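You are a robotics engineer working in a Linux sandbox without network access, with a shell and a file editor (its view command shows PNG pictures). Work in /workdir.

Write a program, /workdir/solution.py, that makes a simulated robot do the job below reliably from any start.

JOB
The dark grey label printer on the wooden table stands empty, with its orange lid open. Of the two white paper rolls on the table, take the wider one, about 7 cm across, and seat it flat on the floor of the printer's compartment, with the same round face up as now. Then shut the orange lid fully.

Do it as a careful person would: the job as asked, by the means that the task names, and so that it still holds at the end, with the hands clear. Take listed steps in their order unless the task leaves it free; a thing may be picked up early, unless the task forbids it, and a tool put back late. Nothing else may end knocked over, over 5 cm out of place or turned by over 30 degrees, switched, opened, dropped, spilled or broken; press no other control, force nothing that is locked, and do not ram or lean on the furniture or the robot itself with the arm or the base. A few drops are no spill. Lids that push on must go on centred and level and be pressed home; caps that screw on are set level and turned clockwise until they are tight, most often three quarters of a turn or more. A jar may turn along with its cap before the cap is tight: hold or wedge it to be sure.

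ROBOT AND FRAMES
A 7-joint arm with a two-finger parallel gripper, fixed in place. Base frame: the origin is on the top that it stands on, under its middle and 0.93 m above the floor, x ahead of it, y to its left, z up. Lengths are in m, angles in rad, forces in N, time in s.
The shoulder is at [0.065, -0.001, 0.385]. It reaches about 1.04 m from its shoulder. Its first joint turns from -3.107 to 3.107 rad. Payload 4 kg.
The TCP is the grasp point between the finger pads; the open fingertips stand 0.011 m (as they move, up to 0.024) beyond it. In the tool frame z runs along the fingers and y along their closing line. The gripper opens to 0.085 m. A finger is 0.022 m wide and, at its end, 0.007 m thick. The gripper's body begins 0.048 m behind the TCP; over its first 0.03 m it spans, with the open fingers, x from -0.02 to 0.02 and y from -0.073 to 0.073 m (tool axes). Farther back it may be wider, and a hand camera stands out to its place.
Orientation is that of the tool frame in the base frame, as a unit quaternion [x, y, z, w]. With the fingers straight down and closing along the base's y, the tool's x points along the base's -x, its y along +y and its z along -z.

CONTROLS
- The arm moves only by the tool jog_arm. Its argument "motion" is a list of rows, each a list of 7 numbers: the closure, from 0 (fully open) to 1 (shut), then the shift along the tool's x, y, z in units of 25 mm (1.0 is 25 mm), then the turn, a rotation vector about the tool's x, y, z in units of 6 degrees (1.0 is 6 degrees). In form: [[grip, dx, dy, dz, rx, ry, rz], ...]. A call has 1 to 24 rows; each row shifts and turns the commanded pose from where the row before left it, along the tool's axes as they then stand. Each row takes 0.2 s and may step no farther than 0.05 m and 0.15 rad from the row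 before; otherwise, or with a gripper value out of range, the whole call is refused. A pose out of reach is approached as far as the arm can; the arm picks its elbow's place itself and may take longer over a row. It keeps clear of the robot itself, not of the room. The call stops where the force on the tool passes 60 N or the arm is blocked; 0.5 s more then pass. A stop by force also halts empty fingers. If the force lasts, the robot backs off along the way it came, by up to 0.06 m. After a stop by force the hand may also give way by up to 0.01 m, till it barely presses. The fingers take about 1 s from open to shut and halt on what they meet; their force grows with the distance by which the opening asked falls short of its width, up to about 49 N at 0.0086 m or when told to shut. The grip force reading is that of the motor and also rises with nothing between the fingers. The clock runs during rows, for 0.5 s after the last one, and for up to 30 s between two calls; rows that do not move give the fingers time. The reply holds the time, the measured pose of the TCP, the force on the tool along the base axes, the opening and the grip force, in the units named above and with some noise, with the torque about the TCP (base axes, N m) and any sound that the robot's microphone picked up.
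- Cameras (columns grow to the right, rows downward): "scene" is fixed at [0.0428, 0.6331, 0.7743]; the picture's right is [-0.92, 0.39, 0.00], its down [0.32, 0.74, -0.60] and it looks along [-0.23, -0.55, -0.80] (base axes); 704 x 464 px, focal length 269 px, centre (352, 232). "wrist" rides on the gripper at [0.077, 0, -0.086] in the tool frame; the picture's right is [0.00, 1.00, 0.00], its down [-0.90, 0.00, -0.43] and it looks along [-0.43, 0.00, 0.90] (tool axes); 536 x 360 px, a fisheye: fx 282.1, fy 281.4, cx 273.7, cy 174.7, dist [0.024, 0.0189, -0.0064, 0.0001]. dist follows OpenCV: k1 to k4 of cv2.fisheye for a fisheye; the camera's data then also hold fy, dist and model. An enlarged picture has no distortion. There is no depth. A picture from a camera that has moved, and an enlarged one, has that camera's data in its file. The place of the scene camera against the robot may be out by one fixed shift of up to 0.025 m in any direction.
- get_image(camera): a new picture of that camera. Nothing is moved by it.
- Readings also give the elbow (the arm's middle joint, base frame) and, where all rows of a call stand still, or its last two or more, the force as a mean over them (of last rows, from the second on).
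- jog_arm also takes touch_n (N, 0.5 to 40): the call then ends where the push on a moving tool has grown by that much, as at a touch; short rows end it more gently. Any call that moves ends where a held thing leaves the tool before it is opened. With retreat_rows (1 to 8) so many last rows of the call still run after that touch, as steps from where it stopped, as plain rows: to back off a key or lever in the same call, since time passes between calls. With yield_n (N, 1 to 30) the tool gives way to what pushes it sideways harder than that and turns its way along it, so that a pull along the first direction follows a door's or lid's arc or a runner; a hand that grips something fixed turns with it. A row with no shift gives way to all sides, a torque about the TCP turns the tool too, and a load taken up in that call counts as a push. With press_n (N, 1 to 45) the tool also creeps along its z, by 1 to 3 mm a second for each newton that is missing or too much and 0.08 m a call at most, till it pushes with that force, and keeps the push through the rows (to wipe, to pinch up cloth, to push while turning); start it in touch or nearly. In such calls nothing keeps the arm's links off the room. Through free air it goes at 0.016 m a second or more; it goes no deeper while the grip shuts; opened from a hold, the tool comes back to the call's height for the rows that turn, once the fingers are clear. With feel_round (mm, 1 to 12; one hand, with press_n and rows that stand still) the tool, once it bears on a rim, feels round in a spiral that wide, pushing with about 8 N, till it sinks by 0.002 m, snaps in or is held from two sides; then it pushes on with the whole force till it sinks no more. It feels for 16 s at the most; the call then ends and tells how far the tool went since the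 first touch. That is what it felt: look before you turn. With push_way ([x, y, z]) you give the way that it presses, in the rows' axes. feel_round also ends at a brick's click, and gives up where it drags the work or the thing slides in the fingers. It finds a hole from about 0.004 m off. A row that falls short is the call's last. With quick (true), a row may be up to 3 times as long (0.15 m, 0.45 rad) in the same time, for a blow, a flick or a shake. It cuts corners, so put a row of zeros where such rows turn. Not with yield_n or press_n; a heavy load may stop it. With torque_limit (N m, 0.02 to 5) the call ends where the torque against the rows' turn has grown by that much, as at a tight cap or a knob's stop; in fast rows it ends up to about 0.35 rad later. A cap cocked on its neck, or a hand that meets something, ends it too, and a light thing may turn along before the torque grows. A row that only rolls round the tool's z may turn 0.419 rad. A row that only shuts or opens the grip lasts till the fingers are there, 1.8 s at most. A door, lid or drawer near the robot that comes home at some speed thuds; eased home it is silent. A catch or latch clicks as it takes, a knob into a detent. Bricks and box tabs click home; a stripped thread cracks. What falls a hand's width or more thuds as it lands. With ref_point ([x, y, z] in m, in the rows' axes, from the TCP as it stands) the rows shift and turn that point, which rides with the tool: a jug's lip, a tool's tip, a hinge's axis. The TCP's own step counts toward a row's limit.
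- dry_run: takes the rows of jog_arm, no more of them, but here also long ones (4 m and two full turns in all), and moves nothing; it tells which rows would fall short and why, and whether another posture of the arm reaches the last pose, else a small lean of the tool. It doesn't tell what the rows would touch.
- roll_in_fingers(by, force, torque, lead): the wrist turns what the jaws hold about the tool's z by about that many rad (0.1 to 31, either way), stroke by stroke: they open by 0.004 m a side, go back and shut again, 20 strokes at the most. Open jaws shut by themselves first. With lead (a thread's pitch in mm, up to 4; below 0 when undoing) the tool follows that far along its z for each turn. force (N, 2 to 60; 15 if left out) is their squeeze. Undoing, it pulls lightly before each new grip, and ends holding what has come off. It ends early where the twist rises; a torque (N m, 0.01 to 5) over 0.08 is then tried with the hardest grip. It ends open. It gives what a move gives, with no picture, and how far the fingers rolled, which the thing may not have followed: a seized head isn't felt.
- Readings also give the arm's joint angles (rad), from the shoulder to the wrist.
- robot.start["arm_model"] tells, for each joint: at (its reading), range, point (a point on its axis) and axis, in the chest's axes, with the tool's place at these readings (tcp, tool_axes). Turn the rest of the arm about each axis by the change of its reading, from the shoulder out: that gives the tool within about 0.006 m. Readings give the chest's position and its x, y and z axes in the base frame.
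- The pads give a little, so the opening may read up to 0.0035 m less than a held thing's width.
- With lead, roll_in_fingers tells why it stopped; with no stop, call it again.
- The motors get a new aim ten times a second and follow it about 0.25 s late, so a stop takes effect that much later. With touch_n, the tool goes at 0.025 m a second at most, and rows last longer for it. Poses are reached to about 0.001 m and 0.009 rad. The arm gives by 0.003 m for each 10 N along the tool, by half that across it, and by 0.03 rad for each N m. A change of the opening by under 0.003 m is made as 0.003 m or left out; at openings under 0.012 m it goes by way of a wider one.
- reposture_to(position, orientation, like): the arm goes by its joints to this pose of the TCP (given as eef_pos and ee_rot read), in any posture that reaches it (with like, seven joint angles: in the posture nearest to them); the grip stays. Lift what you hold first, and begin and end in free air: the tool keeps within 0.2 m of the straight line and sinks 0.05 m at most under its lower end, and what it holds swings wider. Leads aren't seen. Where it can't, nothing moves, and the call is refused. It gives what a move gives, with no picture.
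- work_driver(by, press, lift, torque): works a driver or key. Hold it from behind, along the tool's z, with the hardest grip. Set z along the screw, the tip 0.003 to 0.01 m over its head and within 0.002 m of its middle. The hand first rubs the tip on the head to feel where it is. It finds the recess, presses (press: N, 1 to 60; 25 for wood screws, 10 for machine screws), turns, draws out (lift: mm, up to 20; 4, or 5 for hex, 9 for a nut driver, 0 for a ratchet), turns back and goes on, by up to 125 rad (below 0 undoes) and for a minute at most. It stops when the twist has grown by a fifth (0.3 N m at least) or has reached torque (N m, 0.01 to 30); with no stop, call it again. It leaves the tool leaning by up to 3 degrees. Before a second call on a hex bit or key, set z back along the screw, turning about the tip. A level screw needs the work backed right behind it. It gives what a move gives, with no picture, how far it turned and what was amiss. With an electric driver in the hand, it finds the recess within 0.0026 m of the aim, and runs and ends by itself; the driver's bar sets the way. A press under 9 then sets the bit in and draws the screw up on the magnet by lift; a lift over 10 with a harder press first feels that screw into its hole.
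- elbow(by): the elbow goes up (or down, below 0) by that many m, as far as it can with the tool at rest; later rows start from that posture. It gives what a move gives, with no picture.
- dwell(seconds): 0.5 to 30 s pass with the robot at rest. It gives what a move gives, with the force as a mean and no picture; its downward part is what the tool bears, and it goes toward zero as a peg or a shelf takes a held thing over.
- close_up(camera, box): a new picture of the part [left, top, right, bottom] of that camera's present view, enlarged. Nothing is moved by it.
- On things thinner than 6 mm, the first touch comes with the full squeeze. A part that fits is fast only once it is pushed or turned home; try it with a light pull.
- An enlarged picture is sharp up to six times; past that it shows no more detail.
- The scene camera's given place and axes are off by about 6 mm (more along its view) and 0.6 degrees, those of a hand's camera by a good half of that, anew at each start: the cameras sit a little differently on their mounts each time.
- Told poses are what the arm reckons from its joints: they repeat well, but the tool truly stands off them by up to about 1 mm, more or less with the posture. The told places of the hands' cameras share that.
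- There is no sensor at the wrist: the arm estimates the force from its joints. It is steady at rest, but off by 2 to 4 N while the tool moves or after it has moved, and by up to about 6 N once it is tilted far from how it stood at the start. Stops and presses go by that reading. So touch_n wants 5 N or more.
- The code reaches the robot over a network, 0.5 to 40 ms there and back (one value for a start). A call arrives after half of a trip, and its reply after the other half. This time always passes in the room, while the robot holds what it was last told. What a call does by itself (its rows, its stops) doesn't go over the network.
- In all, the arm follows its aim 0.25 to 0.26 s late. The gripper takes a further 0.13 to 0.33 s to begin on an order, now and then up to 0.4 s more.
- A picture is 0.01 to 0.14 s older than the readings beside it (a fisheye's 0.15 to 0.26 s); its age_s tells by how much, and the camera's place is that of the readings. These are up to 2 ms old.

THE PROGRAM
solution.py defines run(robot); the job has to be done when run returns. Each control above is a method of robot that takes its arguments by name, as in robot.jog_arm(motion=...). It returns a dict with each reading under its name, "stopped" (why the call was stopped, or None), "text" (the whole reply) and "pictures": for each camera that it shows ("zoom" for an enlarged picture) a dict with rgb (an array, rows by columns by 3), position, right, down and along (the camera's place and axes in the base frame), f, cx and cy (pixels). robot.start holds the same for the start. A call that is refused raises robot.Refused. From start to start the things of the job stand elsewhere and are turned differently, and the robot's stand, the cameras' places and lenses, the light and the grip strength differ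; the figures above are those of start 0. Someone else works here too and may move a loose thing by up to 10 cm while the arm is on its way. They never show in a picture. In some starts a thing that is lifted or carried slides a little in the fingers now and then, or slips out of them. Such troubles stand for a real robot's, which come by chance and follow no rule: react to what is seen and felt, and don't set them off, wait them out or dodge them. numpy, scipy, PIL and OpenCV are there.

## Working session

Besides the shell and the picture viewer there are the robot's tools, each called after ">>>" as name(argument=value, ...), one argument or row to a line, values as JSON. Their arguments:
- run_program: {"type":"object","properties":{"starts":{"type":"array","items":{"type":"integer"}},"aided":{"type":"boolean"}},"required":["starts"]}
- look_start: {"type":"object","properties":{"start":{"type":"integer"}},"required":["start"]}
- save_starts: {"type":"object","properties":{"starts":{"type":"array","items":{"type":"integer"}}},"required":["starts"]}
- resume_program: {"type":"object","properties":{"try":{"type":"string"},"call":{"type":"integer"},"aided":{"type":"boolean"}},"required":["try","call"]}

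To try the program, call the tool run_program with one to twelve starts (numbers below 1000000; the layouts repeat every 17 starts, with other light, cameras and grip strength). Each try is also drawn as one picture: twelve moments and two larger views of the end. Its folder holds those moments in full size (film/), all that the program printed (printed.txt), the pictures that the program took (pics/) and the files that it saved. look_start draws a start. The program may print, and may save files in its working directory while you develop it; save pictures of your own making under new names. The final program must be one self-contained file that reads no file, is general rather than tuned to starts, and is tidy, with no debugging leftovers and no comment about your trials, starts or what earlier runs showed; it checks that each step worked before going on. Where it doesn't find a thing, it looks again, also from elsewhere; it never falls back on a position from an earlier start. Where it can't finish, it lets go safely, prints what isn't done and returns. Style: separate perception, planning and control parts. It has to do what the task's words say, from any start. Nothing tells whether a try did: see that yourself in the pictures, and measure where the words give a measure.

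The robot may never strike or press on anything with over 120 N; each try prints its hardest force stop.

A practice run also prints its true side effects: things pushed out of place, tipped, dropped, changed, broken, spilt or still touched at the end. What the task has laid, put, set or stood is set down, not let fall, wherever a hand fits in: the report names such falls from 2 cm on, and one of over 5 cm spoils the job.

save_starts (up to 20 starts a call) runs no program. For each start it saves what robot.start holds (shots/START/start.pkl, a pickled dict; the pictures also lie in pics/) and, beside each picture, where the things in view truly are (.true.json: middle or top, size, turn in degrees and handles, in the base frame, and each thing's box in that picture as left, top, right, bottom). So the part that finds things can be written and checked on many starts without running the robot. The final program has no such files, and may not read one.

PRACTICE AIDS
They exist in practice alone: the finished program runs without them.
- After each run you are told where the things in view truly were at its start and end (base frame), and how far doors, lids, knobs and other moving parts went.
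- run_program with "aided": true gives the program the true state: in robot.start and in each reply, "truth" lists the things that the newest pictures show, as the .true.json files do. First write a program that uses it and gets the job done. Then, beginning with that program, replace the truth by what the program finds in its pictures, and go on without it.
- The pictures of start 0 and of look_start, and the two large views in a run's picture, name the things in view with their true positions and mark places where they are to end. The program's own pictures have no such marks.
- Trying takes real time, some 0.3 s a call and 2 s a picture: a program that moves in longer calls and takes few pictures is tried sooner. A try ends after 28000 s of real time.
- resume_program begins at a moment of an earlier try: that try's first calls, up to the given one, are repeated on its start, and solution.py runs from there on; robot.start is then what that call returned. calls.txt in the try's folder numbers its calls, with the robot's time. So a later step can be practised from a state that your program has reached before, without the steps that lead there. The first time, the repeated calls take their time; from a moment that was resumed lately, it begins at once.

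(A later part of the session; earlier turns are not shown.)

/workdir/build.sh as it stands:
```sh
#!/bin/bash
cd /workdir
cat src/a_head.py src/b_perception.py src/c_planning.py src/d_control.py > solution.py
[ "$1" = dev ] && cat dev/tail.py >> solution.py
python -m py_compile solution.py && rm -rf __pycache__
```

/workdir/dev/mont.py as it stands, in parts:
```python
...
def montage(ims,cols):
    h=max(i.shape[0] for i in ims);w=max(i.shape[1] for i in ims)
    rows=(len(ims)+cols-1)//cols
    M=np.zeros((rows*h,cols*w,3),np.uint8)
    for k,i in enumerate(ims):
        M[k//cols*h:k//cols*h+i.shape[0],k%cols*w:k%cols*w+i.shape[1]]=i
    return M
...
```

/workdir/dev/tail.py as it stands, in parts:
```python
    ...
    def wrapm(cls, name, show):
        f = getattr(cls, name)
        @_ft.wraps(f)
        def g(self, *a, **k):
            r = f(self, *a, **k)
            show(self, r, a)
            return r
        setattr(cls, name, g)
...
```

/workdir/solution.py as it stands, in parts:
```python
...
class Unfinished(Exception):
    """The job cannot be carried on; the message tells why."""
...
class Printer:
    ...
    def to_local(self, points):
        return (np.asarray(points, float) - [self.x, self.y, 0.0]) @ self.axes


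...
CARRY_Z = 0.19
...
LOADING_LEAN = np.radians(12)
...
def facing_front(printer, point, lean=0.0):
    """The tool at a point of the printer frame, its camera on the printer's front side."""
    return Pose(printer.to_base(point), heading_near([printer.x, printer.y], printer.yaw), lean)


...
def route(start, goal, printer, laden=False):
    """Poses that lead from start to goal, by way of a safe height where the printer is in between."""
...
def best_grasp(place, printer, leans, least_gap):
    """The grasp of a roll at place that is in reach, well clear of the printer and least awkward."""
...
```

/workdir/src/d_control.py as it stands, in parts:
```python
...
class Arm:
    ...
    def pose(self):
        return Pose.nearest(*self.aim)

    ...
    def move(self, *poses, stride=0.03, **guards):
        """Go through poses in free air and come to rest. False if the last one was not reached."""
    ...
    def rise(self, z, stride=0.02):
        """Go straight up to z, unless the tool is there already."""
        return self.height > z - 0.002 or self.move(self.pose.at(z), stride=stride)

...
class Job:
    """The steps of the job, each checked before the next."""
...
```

>>> resume_program(
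  try="014_start413",
  call=46,
  aided=true,
)

```text
start 413: the program crashed; ended at 69 s after 4 calls; force stops 0; side effects: label roll is still touched; picture: runs/015_start413/film.png
truly, at the start (base frame, m): label roll middle [0.618, 0.542, 0.026], turned 107.0 degrees; label printer roll well top [0.325, 0.24, 0.05], turned -135.0 degrees; label printer lid middle [0.368, 0.198, 0.182], turned to 79.8 degrees (shut 0.0, open 100.0); label printer print button middle [0.246, 0.263, 0.121], slid to -0.0 (shut 0.0, open 0.003); glass beaker middle [0.566, 0.127, 0.036], turned -145.0 degrees
truly, at the end (base frame, m): label roll middle [0.635, 0.434, 0.032], turned 108.0 degrees; label printer lid middle [0.368, 0.198, 0.182], turned to 79.8 degrees (shut 0.0, open 100.0); blotter stand middle [0.7, 0.361, 0.02], turned -135.0 degrees; till roll middle [0.544, 0.304, 0.02], turned -135.0 degrees; glass beaker middle [0.636, 0.212, 0.03], turned -135.0 degrees; blotter glass middle [0.753, 0.173, 0.038], turned -135.0 degrees; blotter strip middle [0.772, 0.169, 0.071], turned -132.0 degrees; blotter strip middle [0.766, 0.161, 0.067], turned -135.0 degrees; glass beaker middle [0.566, 0.127, 0.036], turned -145.0 degrees; balance power switch middle [0.683, 0.073, 0.037], turned to -10.0 degrees (shut -10.0, open 10.0); label printer middle [0.29, 0.276, 0.058], turned -135.0 degrees; dropper bottle middle [1.002, 0.535, 0.047], turned 117.0 degrees; dropper cap middle [1.002, 0.535, 0.074], turned 117.0 degrees; glass beaker middle [0.495, 0.043, 0.036], turned -125.0 degrees; label printer print button middle [0.246, 0.263, 0.121], slid to -0.0 (shut 0.0, open 0.003); dropper bottle middle [1.036, 0.589, 0.064], turned 170.0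 degrees
truly, parts that move: label printer lid turns from 0 (shut) to 100 (open) degrees: 79.8 at the start, 79.8 to 79.8 on the way, 79.8 at the end; label printer print button slides from 0 (shut) to 3 (open) mm: -0 at the start, -0 to -0 on the way, -0 at the end; balance power switch turns from -10 (shut) to 10 (open) degrees: -10 at the start, -10 to -10 on the way, -10 at the end
{'name': 'label roll', 'centre': [0.635, 0.435, 0.026], 'size': [0.072, 0.072, 0.052], 'yaw': 108.0, 'tilt': 0, 'foot_top_z': [0.0, 0.052]}
grip 0.0709 47.5
Traceback (most recent call last):
  File "solution.py", line 985, in run
    print(arm.state['clock'], arm.height, arm.state['gripper_width'], arm.state['gripper_force'], arm.state['stopped'], t and np.array(t['middle']) - arm.state['eef_pos'])
                                                                                                                                       ~^^^^^^^^^^
KeyError: 'middle'
```

```bash
cd /workdir && sed -i "s/t\['middle'\]/t['centre']/" solution.py
```

```text
(no output)
```

>>> resume_program(
  try="014_start413",
  call=46,
  aided=true,
)

```text
start 413: the program ran to its end; ended at 81 s after 20 calls; force stops 0; side effects: label roll is still touched; picture: runs/016_start413/film.png
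truly, at the start (base frame, m): label roll middle [0.618, 0.542, 0.026], turned 107.0 degrees; label printer roll well top [0.325, 0.24, 0.05], turned -135.0 degrees; label printer lid middle [0.368, 0.198, 0.182], turned to 79.8 degrees (shut 0.0, open 100.0); label printer print button middle [0.246, 0.263, 0.121], slid to -0.0 (shut 0.0, open 0.003); glass beaker middle [0.566, 0.127, 0.036], turned -145.0 degrees
truly, at the end (base frame, m): label roll middle [0.636, 0.435, 0.167], turned 108.0 degrees; label printer lid middle [0.368, 0.198, 0.182], turned to 79.8 degrees (shut 0.0, open 100.0); blotter stand middle [0.7, 0.361, 0.02], turned -135.0 degrees; till roll middle [0.544, 0.304, 0.02], turned -135.0 degrees; glass beaker middle [0.636, 0.212, 0.03], turned -135.0 degrees; blotter strip middle [0.772, 0.169, 0.071], turned -132.0 degrees; blotter strip middle [0.766, 0.161, 0.067], turned -135.0 degrees; blotter strip middle [0.757, 0.155, 0.071], turned -138.0 degrees; blotter glass middle [0.753, 0.173, 0.038], turned -135.0 degrees; glass beaker middle [0.566, 0.127, 0.036], turned -145.0 degrees; dropper cap middle [1.002, 0.535, 0.074], turned 117.0 degrees; balance power switch middle [0.683, 0.073, 0.037], turned to -10.0 degrees (shut -10.0, open 10.0); label printer middle [0.29, 0.276, 0.058], turned -135.0 degrees; dropper bottle middle [1.002, 0.535, 0.047], turned 117.0 degrees; label printer print button middle [0.246, 0.263, 0.121], slid to -0.0 (shut 0.0, open 0.003); glass beaker middle [0.495, 0.043, 0.036], turned -125.0 degrees
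truly, parts that move: label printer lid turns from 0 (shut) to 100 (open) degrees: 79.8 at the start, 79.8 to 79.8 on the way, 79.8 at the end; label printer print button slides from 0 (shut) to 3 (open) mm: -0 at the start, -0 to -0 on the way, -0 at the end; balance power switch turns from -10 (shut) to 10 (open) degrees: -10 at the start, -10 to -10 on the way, -10 at the end
{'name': 'label roll', 'centre': [0.635, 0.435, 0.026], 'size': [0.072, 0.072, 0.052], 'yaw': 108.0, 'tilt': 0, 'foot_top_z': [0.0, 0.052]}
grip 0.0709 47.8
69.3 0.0544 0.0709 48.0 None [ 0.0006  0.0005 -0.0224]
70.6 0.0648 0.0709 48.0 None [ 0.0001  0.0002 -0.0218]
72.0 0.08 0.0709 47.5 None [-0.0001  0.0005 -0.022 ]
73.3 0.0951 0.0709 47.7 None [ 0.0008  0.     -0.0221]
74.7 0.1097 0.0709 47.9 None [ 0.0008  0.0001 -0.0227]
76.3 0.1298 0.0709 47.5 None [ 0.      0.     -0.0218]
77.6 0.1497 0.0709 47.7 None [-0.0001  0.0002 -0.0227]
79.2 0.17 0.0709 48.0 None [ 0.0005  0.0002 -0.022 ]
80.5 0.1898 0.0709 47.4 None [ 0.0005 -0.0001 -0.0228]
```

```bash
cd /workdir && sed -n 22,48p runs/014_start413/log.txt | cut -c1-280
```

```text
  jog t 31.9 3 p [0.416, 0.2397, 0.4495] F [-0.1, -0.1, -0.7] w 0.0851 j [0.576, 0.279, -0.017, 1.388, 0.003, 1.475, 1.501] None None
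  roll Roll(middle=array([0.6965, 0.4808, 0.052 ]), scale=np.float64(0.9966914298158703))
locate_roll [0.696, 0.481]
  jog t 36.4 18 p [0.6978, 0.4796, 0.1701] F [1.5, -0.8, -0.6] w 0.0851 j [0.691, 1.182, 0.251, 0.667, -0.346, 0.97, 0.293] None None
  roll Roll(middle=array([0.6969, 0.4796, 0.052 ]), scale=np.float64(1.0069564467323688))
  jog t 38.0 5 p [0.6986, 0.4781, 0.0903] F [0.8, -0.7, 0.3] w 0.0851 j [0.696, 1.283, 0.265, 0.703, -0.4, 0.841, 0.337] None None
  jog t 39.1 3 p [0.6971, 0.4798, 0.0904] F [-0.1, -2.1, -0.5] w 0.0851 j [0.7, 1.281, 0.265, 0.707, -0.4, 0.84, 0.333] None None
  roll Roll(middle=array([0.6961, 0.4802, 0.052 ]), scale=np.float64(1.0184077528855264))
  jog t 40.3 3 p [0.6961, 0.4807, 0.0908] F [1.4, -2.8, -0.9] w 0.0851 j [0.703, 1.279, 0.265, 0.71, -0.4, 0.838, 0.332] None None
  jog t 42.9 8 p [0.6961, 0.4802, 0.0481] F [-0.1, 0.2, 0.9] w 0.0851 j [0.696, 1.347, 0.253, 0.691, -0.401, 0.789, 0.337] None None
  roll Roll(middle=array([0.6963, 0.4798, 0.052 ]), scale=np.float64(1.0171551100679488))
  jog t 44.4 1 p [0.6962, 0.4802, 0.0486] F [0.0, 0.0, 1.5] w 0.0719 j [0.696, 1.347, 0.253, 0.691, -0.401, 0.789, 0.337] None None
grip_roll ([0.696, 0.48], 45, -20)
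  jog t 46.0 5 p [0.6957, 0.4803, 0.0574] F [0.1, -1.0, -1.9] w 0.0719 j [0.698, 1.332, 0.253, 0.698, -0.398, 0.799, 0.335] None None
  jog t 50.1 10 p [0.6316, 0.4327, 0.0598] F [1.6, 0.4, 2.8] w 0.0716 j [0.703, 1.131, 0.168, 1.194, -0.412, 0.503, 0.456] None None
  jog t 51.2 3 p [0.6317, 0.4328, 0.0599] F [-0.5, 0.1, 6.2] w 0.0716 j [0.702, 1.133, 0.168, 1.192, -0.412, 0.504, 0.456] None None
  move failed Pose(position=array([0.6323, 0.432 , 0.058 ]), heading=np.float64(0.78287487290007), lean=np.float64(-0.3490658503988659)) None
  jog t 52.4 9 p [0.6321, 0.4317, 0.0597] F [0.4, -0.1, 2.1] w 0.0716 j [0.702, 1.134, 0.171, 1.182, -0.407, 0.522, 0.452] stopped in row 3: the force on the tool changed by as much as was asked; the commanded pose now lies on the row's line, as far along as the tool got None
  felt 0.0597
  jog t 53.7 1 p [0.6324, 0.4319, 0.0597] F [1.5, 0.5, -0.9] w 0.0851 j [0.702, 1.136, 0.173, 1.178, -0.407, 0.524, 0.45] None None
  jog t 55.9 8 p [0.6327, 0.4318, 0.1695] F [0.7, -0.5, 0.3] w 0.0851 j [0.723, 0.967, 0.215, 1.159, -0.354, 0.71, 0.389] None None
draw_nearer [0.632, 0.432]
  roll Roll(middle=array([0.6349, 0.4349, 0.052 ]), scale=np.float64(1.0109836798175202))
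locate_roll [0.635, 0.435]
  jog t 60.9 22 p [0.6348, 0.4354, 0.1699] F [-1.3, 0.6, 0.5] w 0.0851 j [0.742, 1.136, 0.068, 0.723, 0.122, 1.169, 2.117] None None
  roll Roll(middle=array([0.6347, 0.4345, 0.052 ]), scale=np.float64(1.012434256846338))
  jog t 62.5 5 p [0.6344, 0.4341, 0.0896] F [1.0, -0.3, -0.5] w 0.0851 j [0.742, 1.232, 0.063, 0.77, 0.136, 1.026, 2.087] None None
```

```bash
cd /workdir && sed -i 's/for _ in range(15):\r\?$/for _ in range(40):/' src/d_control.py && grep -n "range(40)" -B2 -A2 src/d_control.py && cat > dev/force_wall.py <<'E'


def FORCE(wrapm, short):
    plain = Job.carry_over_compartment
    done = []
    def carry(self):
        if done:
            return plain(self)
        arm = self.arm
        arm.rise(CARRY_Z)
        if not arm.holding:
            return False
        side = np.copysign(1.0, self.printer.to_local(arm.pose.position)[1])
        y0 = np.random.default_rng().uniform(0.09, 0.16)
        beside = facing_front(self.printer, [0.015, (y0 + 0.05) * side, CARRY_Z], LOADING_LEAN)
        if not arm.move(*route(arm.pose, beside, self.printer, True), stride=0.025):
            return False
        done.append(1)
        n = int((y0 + 0.05) / 0.025)
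        rows = []
        for k in range(n):
            step = facing_front(self.printer, [0.015, (y0 + 0.05 - 0.025 * (k + 1)) * side, CARRY_Z], LOADING_LEAN)
            p, ax = arm.aim
            rows.append([arm.closure if k < 2 else 0.0, *(ax.T @ (step.position - p) / 0.025), 0, 0, 0])
            arm.aim = step.position, step.axes
        arm.closure = 0.0
        arm.state = self.robot.jog_arm(motion=[[float(v) for v in r] for r in rows])
        arm.aim = arm.measured
        self.robot.dwell(seconds=1.5)
        r = self.robot.get_image(camera='scene'); r2 = self.robot.get_image(camera='wrist')
        t = [x for x in r['truth'] + r2['truth'] if x['name'] == 'label roll']
        short.append('DROP(y0=%.3f,%s);' % (y0, t and (np.round(self.printer.to_local(t[0]['centre']), 3).tolist(), t[0].get('tilt'))))
        return False
    Job.carry_over_compartment = carry
E
./build.sh dev && cat dev/force_wall.py >> solution.py
```

```text
271-    def load_roll(self):
272-        """Seat the roll, taking it up again as often as it gets away."""
273:        for _ in range(40):
274-            if not self.arm.holding:
275-                grasp = self.grip_roll()
```

>>> run_program(
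  starts=[122,409,414,10,1,2,3,418],
  aided=true,
)

```text
start 122: the program ran to its end; ended at 101 s after 67 calls; force stops 0; side effects: none; picture: runs/017_start122/film.png
truly, at the start (base frame, m): label roll middle [0.418, 0.415, 0.026], turned 147.0 degrees; label printer roll well top [0.29, 0.205, 0.05], turned -135.0 degrees; label printer lid middle [0.332, 0.163, 0.182], turned to 79.8 degrees (shut 0.0, open 100.0); label printer print button middle [0.211, 0.228, 0.121], slid to -0.0 (shut 0.0, open 0.003)
truly, at the end (base frame, m): label printer lid middle [0.292, 0.203, 0.122], turned to -0.0 degrees (shut 0.0, open 100.0); label printer print button middle [0.211, 0.228, 0.121], slid to -0.0 (shut 0.0, open 0.003); label printer middle [0.255, 0.24, 0.058], turned -135.0 degrees; label printer cord middle [0.284, 0.106, 0.015]; label printer plug middle [0.303, 0.022, 0.022], turned -134.0 degrees; till roll middle [0.509, 0.269, 0.02], turned -135.0 degrees; glass beaker middle [0.46, 0.007, 0.036], turned -125.0 degrees; glass beaker middle [0.53, 0.092, 0.036], turned -145.0 degrees; mixing beaker middle [0.354, -0.085, 0.048], turned -135.0 degrees
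truly, parts that move: label printer lid turns from 0 (shut) to 100 (open) degrees: 79.8 at the start, -0 to 79.8 on the way, -0 at the end; label printer print button slides from 0 (shut) to 3 (open) mm: -0 at the start, -0 to -0 on the way, -0 at the end; balance power switch turns from -10 (shut) to 10 (open) degrees: -10 at the start, -10 to -10 on the way, -10 at the end; balance tare button slides from 0 (shut) to 3 (open) mm: -0 at the start, -0 to -0 on the way, -0 at the end; stirrer heat dial turns from 0 (shut) to 180 (open) degrees: 0 at the start, 0 to 0 on the way, 0 at the end; refractometer power switch turns from -10 (shut) to 10 (open) degrees: -10 at the start, -10 to -10 on the way, -10 at the end
Done: the roll is seated and the lid is shut.
cali=(T,[-1,1,-3,1,5,2]);loca=[0.418,0.415];grip=([0.417,0.416],135,12);DROP(y0=0.107,([0.009,-0.11,0.026],0));noroll(z0.38,1);is_s=F;loca=[0.362,0.291];grip=([0.362,0.292],45,12);carr=T;0.0983;lowe=T;is_s=T;0.1740;pres=('click',17.7,0.1686);0.1688;

start 409: the program ran to its end; ended at 101 s after 57 calls; force stops 0; side effects: label roll tipped; label roll was dropped, not set down; picture: runs/017_start409/film.png
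truly, at the start (base frame, m): label roll middle [0.471, 0.424, 0.026], turned 82.0 degrees; label printer roll well top [0.29, 0.205, 0.05], turned -135.0 degrees; label printer lid middle [0.332, 0.163, 0.182], turned to 79.8 degrees (shut 0.0, open 100.0); glass beaker middle [0.46, 0.007, 0.036], turned -125.0 degrees; mixing beaker middle [0.354, -0.085, 0.048], turned -135.0 degrees
truly, at the end (base frame, m): label roll middle [0.391, 0.325, 0.026], turned -171.0 degrees; label printer roll well top [0.29, 0.205, 0.05], turned -135.0 degrees; label printer lid middle [0.332, 0.163, 0.182], turned to 79.8 degrees (shut 0.0, open 100.0); refractometer power switch middle [0.513, -0.157, 0.041], turned to -10.0 degrees (shut -10.0, open 10.0); refractometer read button middle [0.485, -0.185, 0.042], slid to -0.0 (shut 0.0, open 0.003); glass rod middle [0.483, -0.323, 0.083], turned -135.0 degrees; refractometer lid middle [0.597, -0.271, 0.078], turned to 105.0 degrees (shut 0.0, open 105.0); mixing beaker middle [0.354, -0.085, 0.048], turned -135.0 degrees; balance tare button middle [0.571, -0.04, 0.038], slid to -0.0 (shut 0.0, open 0.003); glass beaker middle [0.46, 0.007, 0.036], turned -125.0 degrees; refractometer middle [0.537, -0.212, 0.023], turned -135.0 degrees
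truly, parts that move: label printer lid turns from 0 (shut) to 100 (open) degrees: 79.8 at the start, 79.8 to 79.8 on the way, 79.8 at the end; balance tare button slides from 0 (shut) to 3 (open) mm: -0 at the start, -0 to -0 on the way, -0 at the end; refractometer power switch turns from -10 (shut) to 10 (open) degrees: -10 at the start, -10 to -10 on the way, -10 at the end; balance power switch turns from -10 (shut) to 10 (open) degrees: -10 at the start, -10 to -10 on the way, -10 at the end; refractometer read button slides from 0 (shut) to 3 (open) mm: -0 at the start, -0 to -0 on the way, -0 at the end; refractometer lid turns from 0 (shut) to 105 (open) degrees: 105 at the start, 105 to 105 on the way, 105 at the end; stirrer heat dial turns from 0 (shut) to 180 (open) degrees: 0 at the start, 0 to 0 on the way, 0 at the end; label printer print button slides from 0 (shut) to 3 (open) mm: -0 at the start, -0 to -0 on the way, -0 at the end
Not done: the roll is not seated and the lid is not shut (the wide roll was not found standing on the table).
cali=(T,[0,2,-1,-2,-1,0]);loca=[0.471,0.425];grip=([0.471,0.423],135,12);DROP(y0=0.090,([0.014,-0.157,0.026],180));noroll(z0.38,1);is_s=F;noroll(z0.38,0);noroll(z0.54,0);noroll(z0.54,0);noroll(z0.54,0);noroll(z0.54,0);noroll(z0.54,0);noroll(z0.54,0);noroll(z0.54,0);noroll(z0.54,0);noroll(z0.54,0);

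start 414: the program ran to its end; ended at 106 s after 72 calls; force stops 0; side effects: none; picture: runs/017_start414/film.png
truly, at the start (base frame, m): label roll middle [0.42, 0.529, 0.026], turned -134.0 degrees; label printer roll well top [0.325, 0.24, 0.05], turned -135.0 degrees; label printer lid middle [0.368, 0.198, 0.182], turned to 79.8 degrees (shut 0.0, open 100.0); label printer print button middle [0.246, 0.263, 0.121], slid to -0.0 (shut 0.0, open 0.003)
truly, at the end (base frame, m): label roll middle [0.322, 0.243, 0.076], turned -92.0 degrees; label printer lid middle [0.327, 0.239, 0.122], turned to -0.0 degrees (shut 0.0, open 100.0); label printer print button middle [0.246, 0.263, 0.121], slid to -0.0 (shut 0.0, open 0.003); label printer middle [0.29, 0.276, 0.058], turned -135.0 degrees; label printer cord middle [0.319, 0.141, 0.015]; label printer plug middle [0.339, 0.057, 0.022], turned -134.0 degrees; till roll middle [0.544, 0.304, 0.02], turned -135.0 degrees; glass beaker middle [0.495, 0.043, 0.036], turned -125.0 degrees; glass beaker middle [0.566, 0.127, 0.036], turned -145.0 degrees; mixing beaker middle [0.389, -0.049, 0.048], turned -135.0 degrees
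truly, parts that move: label printer lid turns from 0 (shut) to 100 (open) degrees: 79.8 at the start, -0 to 79.8 on the way, -0 at the end; label printer print button slides from 0 (shut) to 3 (open) mm: -0 at the start, -0 to -0 on the way, -0 at the end; balance power switch turns from -10 (shut) to 10 (open) degrees: -10 at the start, -10 to -10 on the way, -10 at the end; stirrer heat dial turns from 0 (shut) to 180 (open) degrees: 0 at the start, 0 to 0 on the way, 0 at the end; balance tare button slides from 0 (shut) to 3 (open) mm: -0 at the start, -0 to -0 on the way, -0 at the end; refractometer power switch turns from -10 (shut) to 10 (open) degrees: -10 at the start, -10 to -10 on the way, -10 at the end
Done: the roll is seated and the lid is shut.
cali=(T,[3,0,-1,1,6,2]);loca=[0.418,0.526];grip=([0.418,0.528],135,12);DROP(y0=0.144,([0.009,-0.11,0.026],0));noroll(z0.38,1);is_s=F;loca=[0.393,0.321];noroll(z0.16,1);grip=([0.4,0.386],95,12);carr=T;0.0980;lowe=T;is_s=T;0.1734;pres=('click',14.5,0.168);0.1681;

start 10: the program ran to its end; ended at 134 s after 95 calls; force stops 0; side effects: label roll tipped; label roll was dropped, not set down; picture: runs/017_start10/film.png
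truly, at the start (base frame, m): label roll middle [0.431, 0.448, 0.026], turned -88.0 degrees; label printer roll well top [0.325, 0.24, 0.05], turned -135.0 degrees; label printer lid middle [0.368, 0.198, 0.182], turned to 79.8 degrees (shut 0.0, open 100.0); label printer print button middle [0.246, 0.263, 0.121], slid to -0.0 (shut 0.0, open 0.003); till roll middle [0.544, 0.304, 0.02], turned -135.0 degrees; label printer middle [0.29, 0.276, 0.058], turned -135.0 degrees; glass beaker middle [0.566, 0.127, 0.036], turned -145.0 degrees; glass beaker middle [0.636, 0.212, 0.03], turned -135.0 degrees
truly, at the end (base frame, m): label roll middle [0.388, 0.321, 0.036], turned -45.0 degrees; label printer roll well top [0.325, 0.24, 0.05], turned -135.0 degrees; label printer lid middle [0.368, 0.198, 0.182], turned to 79.8 degrees (shut 0.0, open 100.0); glass rod middle [0.519, -0.287, 0.083], turned -135.0 degrees; refractometer read button middle [0.52, -0.15, 0.042], slid to -0.0 (shut 0.0, open 0.003); refractometer power switch middle [0.548, -0.121, 0.041], turned to -10.0 degrees (shut -10.0, open 10.0); refractometer lid middle [0.632, -0.236, 0.078], turned to 105.0 degrees (shut 0.0, open 105.0); mixing beaker middle [0.389, -0.049, 0.048], turned -135.0 degrees; refractometer middle [0.573, -0.177, 0.023], turned -135.0 degrees; rod glass middle [0.53, -0.276, 0.043], turned -135.0 degrees; stirrer heat dial middle [0.294, -0.152, 0.038], turned to 0.0 degrees (shut 0.0, open 180.0); stirrer middle [0.336, -0.265, 0.047], turned -135.0 degrees
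truly, parts that move: label printer lid turns from 0 (shut) to 100 (open) degrees: 79.8 at the start, 79.8 to 79.8 on the way, 79.8 at the end; label printer print button slides from 0 (shut) to 3 (open) mm: -0 at the start, -0 to -0 on the way, -0 at the end; balance power switch turns from -10 (shut) to 10 (open) degrees: -10 at the start, -10 to -10 on the way, -10 at the end; stirrer heat dial turns from 0 (shut) to 180 (open) degrees: 0 at the start, 0 to 0 on the way, 0 at the end; refractometer power switch turns from -10 (shut) to 10 (open) degrees: -10 at the start, -10 to -10 on the way, -10 at the end; balance tare button slides from 0 (shut) to 3 (open) mm: -0 at the start, -0 to -0 on the way, -0 at the end; refractometer read button slides from 0 (shut) to 3 (open) mm: -0 at the start, -0 to -0 on the way, -0 at the end; stirrer speed dial turns from 0 (shut) to 180 (open) degrees: 0 at the start, 0 to 0 on the way, 0 at the end
Not done: the roll is not seated and the lid is not shut (the wide roll was not found standing on the table).
cali=(T,[0,1,0,2,0,0]);loca=[0.432,0.448];grip=([0.431,0.449],135,12);SLIP[0.07,-0.22,0.14];noroll(z0.38,1);is_s=F;loca=[0.431,0.447];grip=([0.431,0.447],135,12);SLIP[0.07,-0.22,0.13];noroll(z0.38,1);is_s=F;loca=[0.43,0.446];grip=([0.43,0.446],135,12);SLIP[0.07,-0.22,0.17];noroll(z0.38,1);is_s=F;loca=[0.421,0.451];grip=([0.421,0.452],135,12);DROP(y0=0.111,([0.013,-0.101,0.036],90));noroll(z0.38,1);is_s=F;noroll(z0.38,0);noroll(z0.54,0);noroll(z0.54,0);noroll(z0.54,0);noroll(z0.54,0);noroll(z0.54,0);noroll(z0.54,0);noroll(z0.54,0);noroll(z0.54,0);noroll(z0.54,0);

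start 1: the program ran to its end; ended at 110 s after 73 calls; force stops 0; side effects: none; picture: runs/017_start1/film.png
truly, at the start (base frame, m): label roll middle [0.471, 0.424, 0.026], turned 82.0 degrees; label printer roll well top [0.29, 0.205, 0.05], turned -135.0 degrees; label printer lid middle [0.332, 0.163, 0.182], turned to 79.8 degrees (shut 0.0, open 100.0); till roll middle [0.509, 0.269, 0.02], turned -135.0 degrees; label printer print button middle [0.211, 0.228, 0.121], slid to -0.0 (shut 0.0, open 0.003); glass beaker middle [0.601, 0.177, 0.03], turned -135.0 degrees; glass beaker middle [0.53, 0.092, 0.036], turned -145.0 degrees; label printer middle [0.255, 0.24, 0.058], turned -135.0 degrees; blotter strip middle [0.722, 0.119, 0.071], turned -138.0 degrees; blotter stand middle [0.665, 0.325, 0.02], turned -135.0 degrees; blotter strip middle [0.736, 0.134, 0.071], turned -132.0 degrees; blotter strip middle [0.73, 0.125, 0.067], turned -135.0 degrees; glass beaker middle [0.46, 0.007, 0.036], turned -125.0 degrees
truly, at the end (base frame, m): label roll middle [0.288, 0.207, 0.076], turned 166.0 degrees; label printer lid middle [0.292, 0.203, 0.122], turned to -0.0 degrees (shut 0.0, open 100.0); label printer print button middle [0.211, 0.228, 0.121], slid to -0.0 (shut 0.0, open 0.003); label printer middle [0.255, 0.24, 0.058], turned -135.0 degrees; label printer cord middle [0.284, 0.106, 0.015]; label printer plug middle [0.303, 0.022, 0.022], turned -134.0 degrees; till roll middle [0.509, 0.269, 0.02], turned -135.0 degrees; glass beaker middle [0.46, 0.007, 0.036], turned -125.0 degrees; glass beaker middle [0.53, 0.092, 0.036], turned -145.0 degrees; mixing beaker middle [0.354, -0.085, 0.048], turned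 -135.0 degrees
truly, parts that move: label printer lid turns from 0 (shut) to 100 (open) degrees: 79.8 at the start, -0 to 79.8 on the way, -0 at the end; label printer print button slides from 0 (shut) to 3 (open) mm: -0 at the start, -0 to -0 on the way, -0 at the end; balance power switch turns from -10 (shut) to 10 (open) degrees: -10 at the start, -10 to -10 on the way, -10 at the end; balance tare button slides from 0 (shut) to 3 (open) mm: -0 at the start, -0 to -0 on the way, -0 at the end; stirrer heat dial turns from 0 (shut) to 180 (open) degrees: 0 at the start, 0 to 0 on the way, 0 at the end; refractometer power switch turns from -10 (shut) to 10 (open) degrees: -10 at the start, -10 to -10 on the way, -10 at the end
Done: the roll is seated and the lid is shut.
cali=(T,[4,-1,-3,1,2,0]);loca=[0.472,0.424];grip=([0.535,0.364],135,12);DROP(y0=0.150,([0.007,-0.104,0.026],0));noroll(z0.38,1);is_s=F;loca=[0.358,0.284];grip=([0.359,0.284],45,12);carr=T;0.0980;lowe=T;is_s=T;0.1742;pres=('click',10.0,0.1697);0.1693;

start 2: the program ran to its end; ended at 95 s after 60 calls; force stops 0; side effects: label roll tipped; label roll was dropped, not set down; picture: runs/017_start2/film.png
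truly, at the start (base frame, m): label roll middle [0.441, 0.389, 0.026], turned -151.0 degrees; label printer roll well top [0.325, 0.24, 0.05], turned -135.0 degrees; label printer lid middle [0.368, 0.198, 0.182], turned to 79.8 degrees (shut 0.0, open 100.0); glass beaker middle [0.495, 0.042, 0.036], turned -125.0 degrees; mixing beaker middle [0.389, -0.049, 0.048], turned -135.0 degrees; label printer plug middle [0.339, 0.057, 0.022], turned -134.0 degrees; label printer print button middle [0.246, 0.263, 0.121], slid to -0.0 (shut 0.0, open 0.003)
truly, at the end (base frame, m): label roll middle [0.399, 0.32, 0.036], turned -43.0 degrees; label printer roll well top [0.325, 0.24, 0.05], turned -135.0 degrees; label printer lid middle [0.368, 0.198, 0.182], turned to 79.8 degrees (shut 0.0, open 100.0); glass rod middle [0.519, -0.287, 0.083], turned -135.0 degrees; refractometer read button middle [0.52, -0.15, 0.042], slid to -0.0 (shut 0.0, open 0.003); refractometer power switch middle [0.548, -0.121, 0.041], turned to -10.0 degrees (shut -10.0, open 10.0); refractometer lid middle [0.632, -0.236, 0.078], turned to 105.0 degrees (shut 0.0, open 105.0); mixing beaker middle [0.389, -0.049, 0.048], turned -135.0 degrees; refractometer middle [0.573, -0.177, 0.023], turned -135.0 degrees; stirrer heat dial middle [0.294, -0.152, 0.038], turned to 0.0 degrees (shut 0.0, open 180.0); rod glass middle [0.53, -0.276, 0.043], turned -135.0 degrees; stirrer middle [0.336, -0.265, 0.047], turned -135.0 degrees
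truly, parts that move: label printer lid turns from 0 (shut) to 100 (open) degrees: 79.8 at the start, 79.8 to 79.8 on the way, 79.8 at the end; label printer print button slides from 0 (shut) to 3 (open) mm: -0 at the start, -0 to -0 on the way, -0 at the end; balance tare button slides from 0 (shut) to 3 (open) mm: -0 at the start, -0 to -0 on the way, -0 at the end; refractometer power switch turns from -10 (shut) to 10 (open) degrees: -10 at the start, -10 to -10 on the way, -10 at the end; refractometer read button slides from 0 (shut) to 3 (open) mm: -0 at the start, -0 to -0 on the way, -0 at the end; balance power switch turns from -10 (shut) to 10 (open) degrees: -10 at the start, -10 to -10 on the way, -10 at the end; stirrer heat dial turns from 0 (shut) to 180 (open) degrees: 0 at the start, 0 to 0 on the way, 0 at the end; stirrer speed dial turns from 0 (shut) to 180 (open) degrees: 0 at the start, 0 to 0 on the way, 0 at the end
Not done: the roll is not seated and the lid is not shut (the wide roll was not found standing on the table).
cali=(T,[0,-2,-1,2,1,0]);loca=[0.439,0.388];noroll(z0.16,1);grip=([0.375,0.355],55,12);DROP(y0=0.123,([0.004,-0.11,0.036],90));noroll(z0.38,1);is_s=F;noroll(z0.38,0);noroll(z0.54,0);noroll(z0.54,0);noroll(z0.54,0);noroll(z0.54,0);noroll(z0.54,0);noroll(z0.54,0);noroll(z0.54,0);noroll(z0.54,0);noroll(z0.54,0);

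start 3: the program ran to its end; ended at 101 s after 66 calls; force stops 0; side effects: none; picture: runs/017_start3/film.png
truly, at the start (base frame, m): label roll middle [0.418, 0.415, 0.026], turned 147.0 degrees; label printer roll well top [0.29, 0.205, 0.05], turned -135.0 degrees; label printer lid middle [0.332, 0.163, 0.182], turned to 79.8 degrees (shut 0.0, open 100.0); label printer print button middle [0.211, 0.228, 0.121], slid to -0.0 (shut 0.0, open 0.003); label printer middle [0.255, 0.24, 0.058], turned -135.0 degrees
truly, at the end (base frame, m): label roll middle [0.288, 0.207, 0.076], turned -123.0 degrees; label printer lid middle [0.292, 0.203, 0.122], turned to -0.0 degrees (shut 0.0, open 100.0); label printer print button middle [0.211, 0.228, 0.121], slid to -0.0 (shut 0.0, open 0.003); label printer middle [0.255, 0.24, 0.058], turned -135.0 degrees; label printer cord middle [0.284, 0.106, 0.015]; label printer plug middle [0.303, 0.022, 0.022], turned -134.0 degrees; till roll middle [0.509, 0.269, 0.02], turned -135.0 degrees; glass beaker middle [0.46, 0.007, 0.036], turned -125.0 degrees; glass beaker middle [0.53, 0.092, 0.036], turned -145.0 degrees; mixing beaker middle [0.354, -0.085, 0.048], turned -135.0 degrees
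truly, parts that move: label printer lid turns from 0 (shut) to 100 (open) degrees: 79.8 at the start, -0 to 79.8 on the way, -0 at the end; label printer print button slides from 0 (shut) to 3 (open) mm: -0 at the start, -0 to -0 on the way, -0 at the end; balance power switch turns from -10 (shut) to 10 (open) degrees: -10 at the start, -10 to -10 on the way, -10 at the end; balance tare button slides from 0 (shut) to 3 (open) mm: -0 at the start, -0 to -0 on the way, -0 at the end; stirrer heat dial turns from 0 (shut) to 180 (open) degrees: 0 at the start, 0 to 0 on the way, 0 at the end; refractometer power switch turns from -10 (shut) to 10 (open) degrees: -10 at the start, -10 to -10 on the way, -10 at the end
Done: the roll is seated and the lid is shut.
cali=(T,[4,-2,3,-2,3,1]);loca=[0.416,0.417];grip=([0.418,0.415],135,12);DROP(y0=0.134,([0.014,-0.103,0.026],0));noroll(z0.37,1);is_s=F;loca=[0.35,0.289];grip=([0.35,0.289],45,12);carr=T;0.0980;lowe=T;is_s=T;0.1740;pres=('click',13.4,0.169);0.1689;

start 418: the program ran to its end; ended at 113 s after 73 calls; force stops 0; side effects: label roll tipped; label roll was dropped, not set down; picture: runs/017_start418/film.png
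truly, at the start (base frame, m): label roll middle [0.431, 0.448, 0.026], turned -88.0 degrees; label printer roll well top [0.325, 0.24, 0.05], turned -135.0 degrees; label printer lid middle [0.368, 0.198, 0.182], turned to 79.8 degrees (shut 0.0, open 100.0); mixing beaker middle [0.389, -0.049, 0.048], turned -135.0 degrees; glass beaker middle [0.495, 0.042, 0.036], turned -125.0 degrees; refractometer power switch middle [0.548, -0.121, 0.041], turned to -10.0 degrees (shut -10.0, open 10.0); balance tare button middle [0.607, -0.004, 0.038], slid to -0.0 (shut 0.0, open 0.003); refractometer read button middle [0.52, -0.15, 0.042], slid to -0.0 (shut 0.0, open 0.003); label printer plug middle [0.339, 0.057, 0.022], turned -134.0 degrees; glass beaker middle [0.566, 0.127, 0.036], turned -145.0 degrees
truly, at the end (base frame, m): label roll middle [0.33, 0.265, 0.086], turned -45.0 degrees; label printer lid middle [0.368, 0.198, 0.182], turned to 79.8 degrees (shut 0.0, open 100.0); glass rod middle [0.519, -0.287, 0.083], turned -135.0 degrees; refractometer read button middle [0.52, -0.15, 0.042], slid to -0.0 (shut 0.0, open 0.003); refractometer power switch middle [0.548, -0.121, 0.041], turned to -10.0 degrees (shut -10.0, open 10.0); mixing beaker middle [0.389, -0.049, 0.048], turned -135.0 degrees; refractometer lid middle [0.632, -0.236, 0.078], turned to 105.0 degrees (shut 0.0, open 105.0); refractometer middle [0.573, -0.177, 0.023], turned -135.0 degrees; stirrer heat dial middle [0.294, -0.152, 0.038], turned to 0.0 degrees (shut 0.0, open 180.0); rod glass middle [0.53, -0.276, 0.043], turned -135.0 degrees; stirrer middle [0.336, -0.265, 0.047], turned -135.0 degrees
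truly, parts that move: label printer lid turns from 0 (shut) to 100 (open) degrees: 79.8 at the start, 79.8 to 79.8 on the way, 79.8 at the end; refractometer power switch turns from -10 (shut) to 10 (open) degrees: -10 at the start, -10 to -10 on the way, -10 at the end; balance tare button slides from 0 (shut) to 3 (open) mm: -0 at the start, -0 to -0 on the way, -0 at the end; refractometer read button slides from 0 (shut) to 3 (open) mm: -0 at the start, -0 to -0 on the way, -0 at the end; refractometer lid turns from 0 (shut) to 105 (open) degrees: 105 at the start, 105 to 105 on the way, 105 at the end; stirrer heat dial turns from 0 (shut) to 180 (open) degrees: 0 at the start, 0 to 0 on the way, 0 at the end; label printer print button slides from 0 (shut) to 3 (open) mm: -0 at the start, -0 to -0 on the way, -0 at the end; balance power switch turns from -10 (shut) to 10 (open) degrees: -10 at the start, -10 to -10 on the way, -10 at the end
Not done: the roll is not seated and the lid is not shut (the wide roll was not found standing on the table).
cali=(T,[0,-3,-6,2,-1,-1]);loca=[0.434,0.449];grip=([0.433,0.448],135,12);SLIP[0.07,-0.22,0.14];noroll(z0.38,1);is_s=F;loca=[0.433,0.449];grip=([0.432,0.448],135,12);DROP(y0=0.116,([0.015,-0.019,0.086],90));noroll(z0.38,1);is_s=F;noroll(z0.38,0);noroll(z0.54,0);noroll(z0.54,0);noroll(z0.54,0);noroll(z0.54,0);noroll(z0.54,0);noroll(z0.54,0);noroll(z0.54,0);noroll(z0.54,0);noroll(z0.54,0);
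```

```bash
cd /workdir && ls runs/017_start409/pics | grep png | tr '\n' ' '; grep -ho "SLIP\[[^]]*\]" runs/01[0-7]*/printed.txt | sort | uniq -c | sort -k2 | awk '{printf "%s x%s; ", $2, $1}'; cat dev/mont.py | head -30
```

```text
000_scene.png 000_wrist.png 002_wrist.png 005_wrist.png 007_wrist.png 011_wrist.png 013_wrist.png 016_wrist.png 018_wrist.png 019_wrist.png 022_wrist.png 025_wrist.png 029_wrist.png 036_scene.png 037_wrist.png 040_wrist.png 041_wrist.png 044_wrist.png 046_wrist.png 049_wrist.png 053_wrist.png 057_wrist.png 060_wrist.png 062_wrist.png 065_wrist.png 069_wrist.png SLIP[-0.01,-0.27,0.19] x1; SLIP[-0.02,-0.28,0.12] x1; SLIP[-0.03,-0.35,0.14] x1; SLIP[-0.08,-0.36,0.12] x2; SLIP[-0.08,-0.36,0.13] x1; SLIP[-0.08,-0.36,0.14] x1; SLIP[-0.08,-0.36,0.17] x1; SLIP[-0.08,-0.36,0.18] x1; SLIP[0.01,-0.07,0.19] x1; SLIP[0.01,-0.1,0.19] x1; SLIP[0.01,-0.2,0.19] x1; SLIP[0.02,-0.13,0.19] x2; SLIP[0.02,-0.15,0.12] x1; SLIP[0.02,-0.15,0.14] x1; SLIP[0.02,-0.15,0.19] x1; SLIP[0.02,-0.16,0.19] x1; SLIP[0.03,-0.16,0.13] x1; SLIP[0.03,-0.17,0.19] x2; SLIP[0.03,-0.19,0.18] x1; SLIP[0.06,-0.24,0.16] x1; SLIP[0.06,-0.24,0.19] x1; SLIP[0.07,-0.22,0.13] x1; SLIP[0.07,-0.22,0.14] x2; SLIP[0.07,-0.22,0.17] x1; import cv2,numpy as np,sys
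def montage(ims,cols):
    h=max(i.shape[0] for i in ims);w=max(i.shape[1] for i in ims)
    rows=(len(ims)+cols-1)//cols
    M=np.zeros((rows*h,cols*w,3),np.uint8)
    for k,i in enumerate(ims):
        M[k//cols*h:k//cols*h+i.shape[0],k%cols*w:k%cols*w+i.shape[1]]=i
    return M
if __name__=='__main__':
  for cam in ['scene','wrist']:
    ims=[]
    for s in range(17):
        i=cv2.imread(f'shots/{s}/pics/000_{cam}.png');cv2.putText(i,str(s),(5,25),0,0.9,(0,0,255),2);ims.append(i)
    for k in range(3):
        cv2.imwrite(f'dev/m_{cam}{k}.png',montage(ims[6*k:6*k+6],2 if cam=='scene' else 3))
```

```bash
cd /workdir && python - <<'E'
import cv2,sys
sys.path.insert(0,'dev')
from mont import montage
ims=[cv2.imread(f'runs/017_start409/pics/{n}_wrist.png') for n in ('013','037','041','044')]
ims+=[cv2.imread(f'runs/017_start10/pics/'+sorted(f for f in __import__('os').listdir('runs/017_start10/pics') if f.endswith('wrist.png'))[-10])]
ims+=[cv2.imread(f'runs/017_start418/pics/'+sorted(f for f in __import__('os').listdir('runs/017_start418/pics') if f.endswith('wrist.png'))[-10])]
cv2.imwrite('dev/a.png',montage(ims,3))
E
```

```text
(no output)
```

View /workdir/dev/a.png

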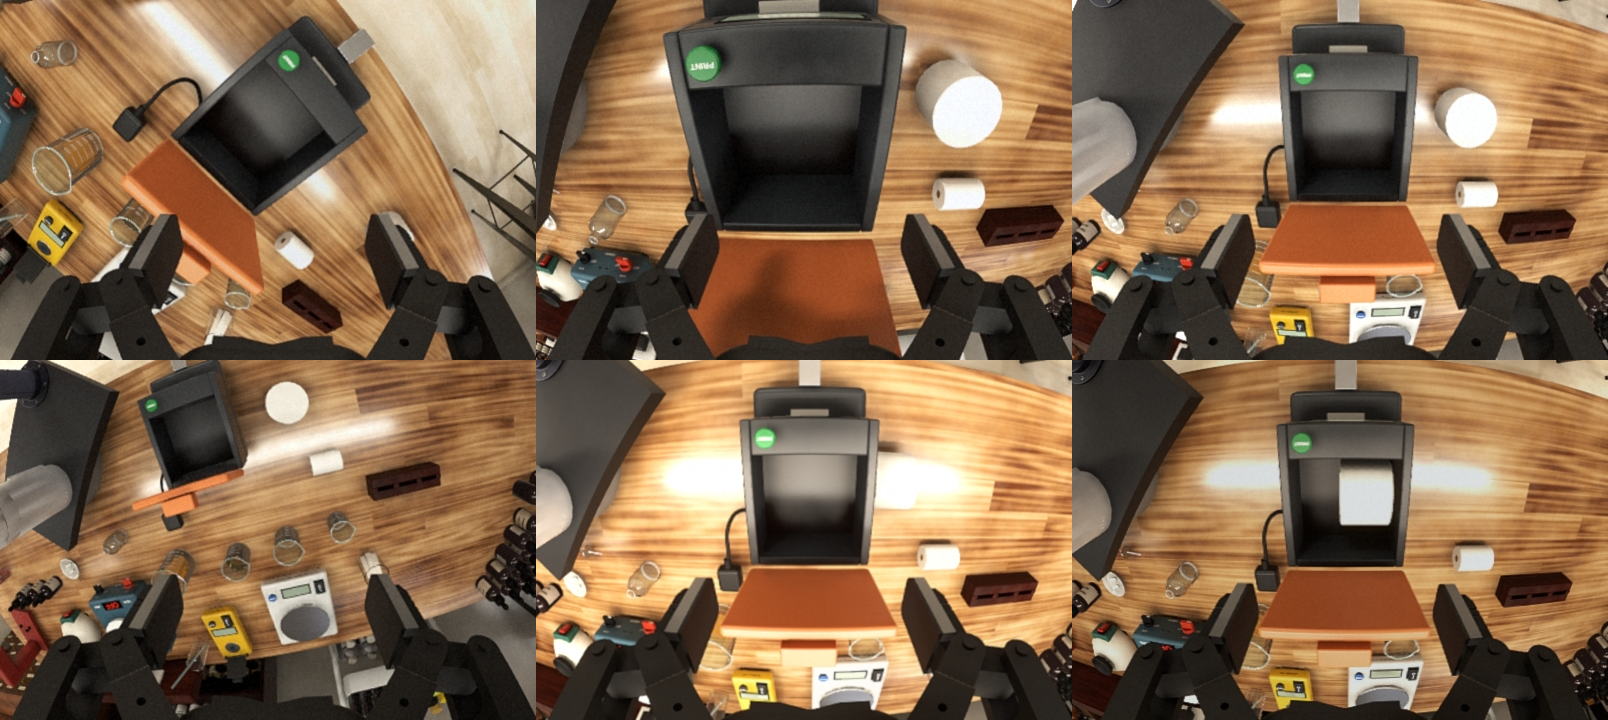

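```bash
cd /workdir && cat > dev/force_paths.py <<'E'


def FORCE(wrapm, short):
    import zlib
    plain_plan = globals()['plan_grasp']
    plain_init = Job.__init__
    mode = {}
    def init(self, robot):
        plain_init(self, robot)
        t = [x for x in robot.start['truth'] if x['name'] == 'label roll'][0]['centre']
        mode['m'] = {0.618: -60, 0.42: -50, 0.418: 35, 0.471: 'give', 0.431: -40}[round(t[0], 3)]
        short.append('MODE%s;' % mode['m'])
    Job.__init__ = init
    def plan(place, printer):
        if isinstance(mode['m'], int):
            g = best_grasp(place, printer, [np.radians(mode['m'])], 0.003)
            if g is not None:
                return g
            short.append('NOLEAN;')
        return plain_plan(place, printer)
    globals()['plan_grasp'] = plan
    wrapm(Job, 'draw_nearer', lambda s, r, a: mode.update(m=None))
    plain_lower = Job.lower_into_compartment
    def lower(self):
        if mode['m'] == 'give':
            raise Unfinished('forced')
        return plain_lower(self)
    Job.lower_into_compartment = lower
E
./build.sh dev && cat dev/force_paths.py >> solution.py
```

```text
(no output)
```

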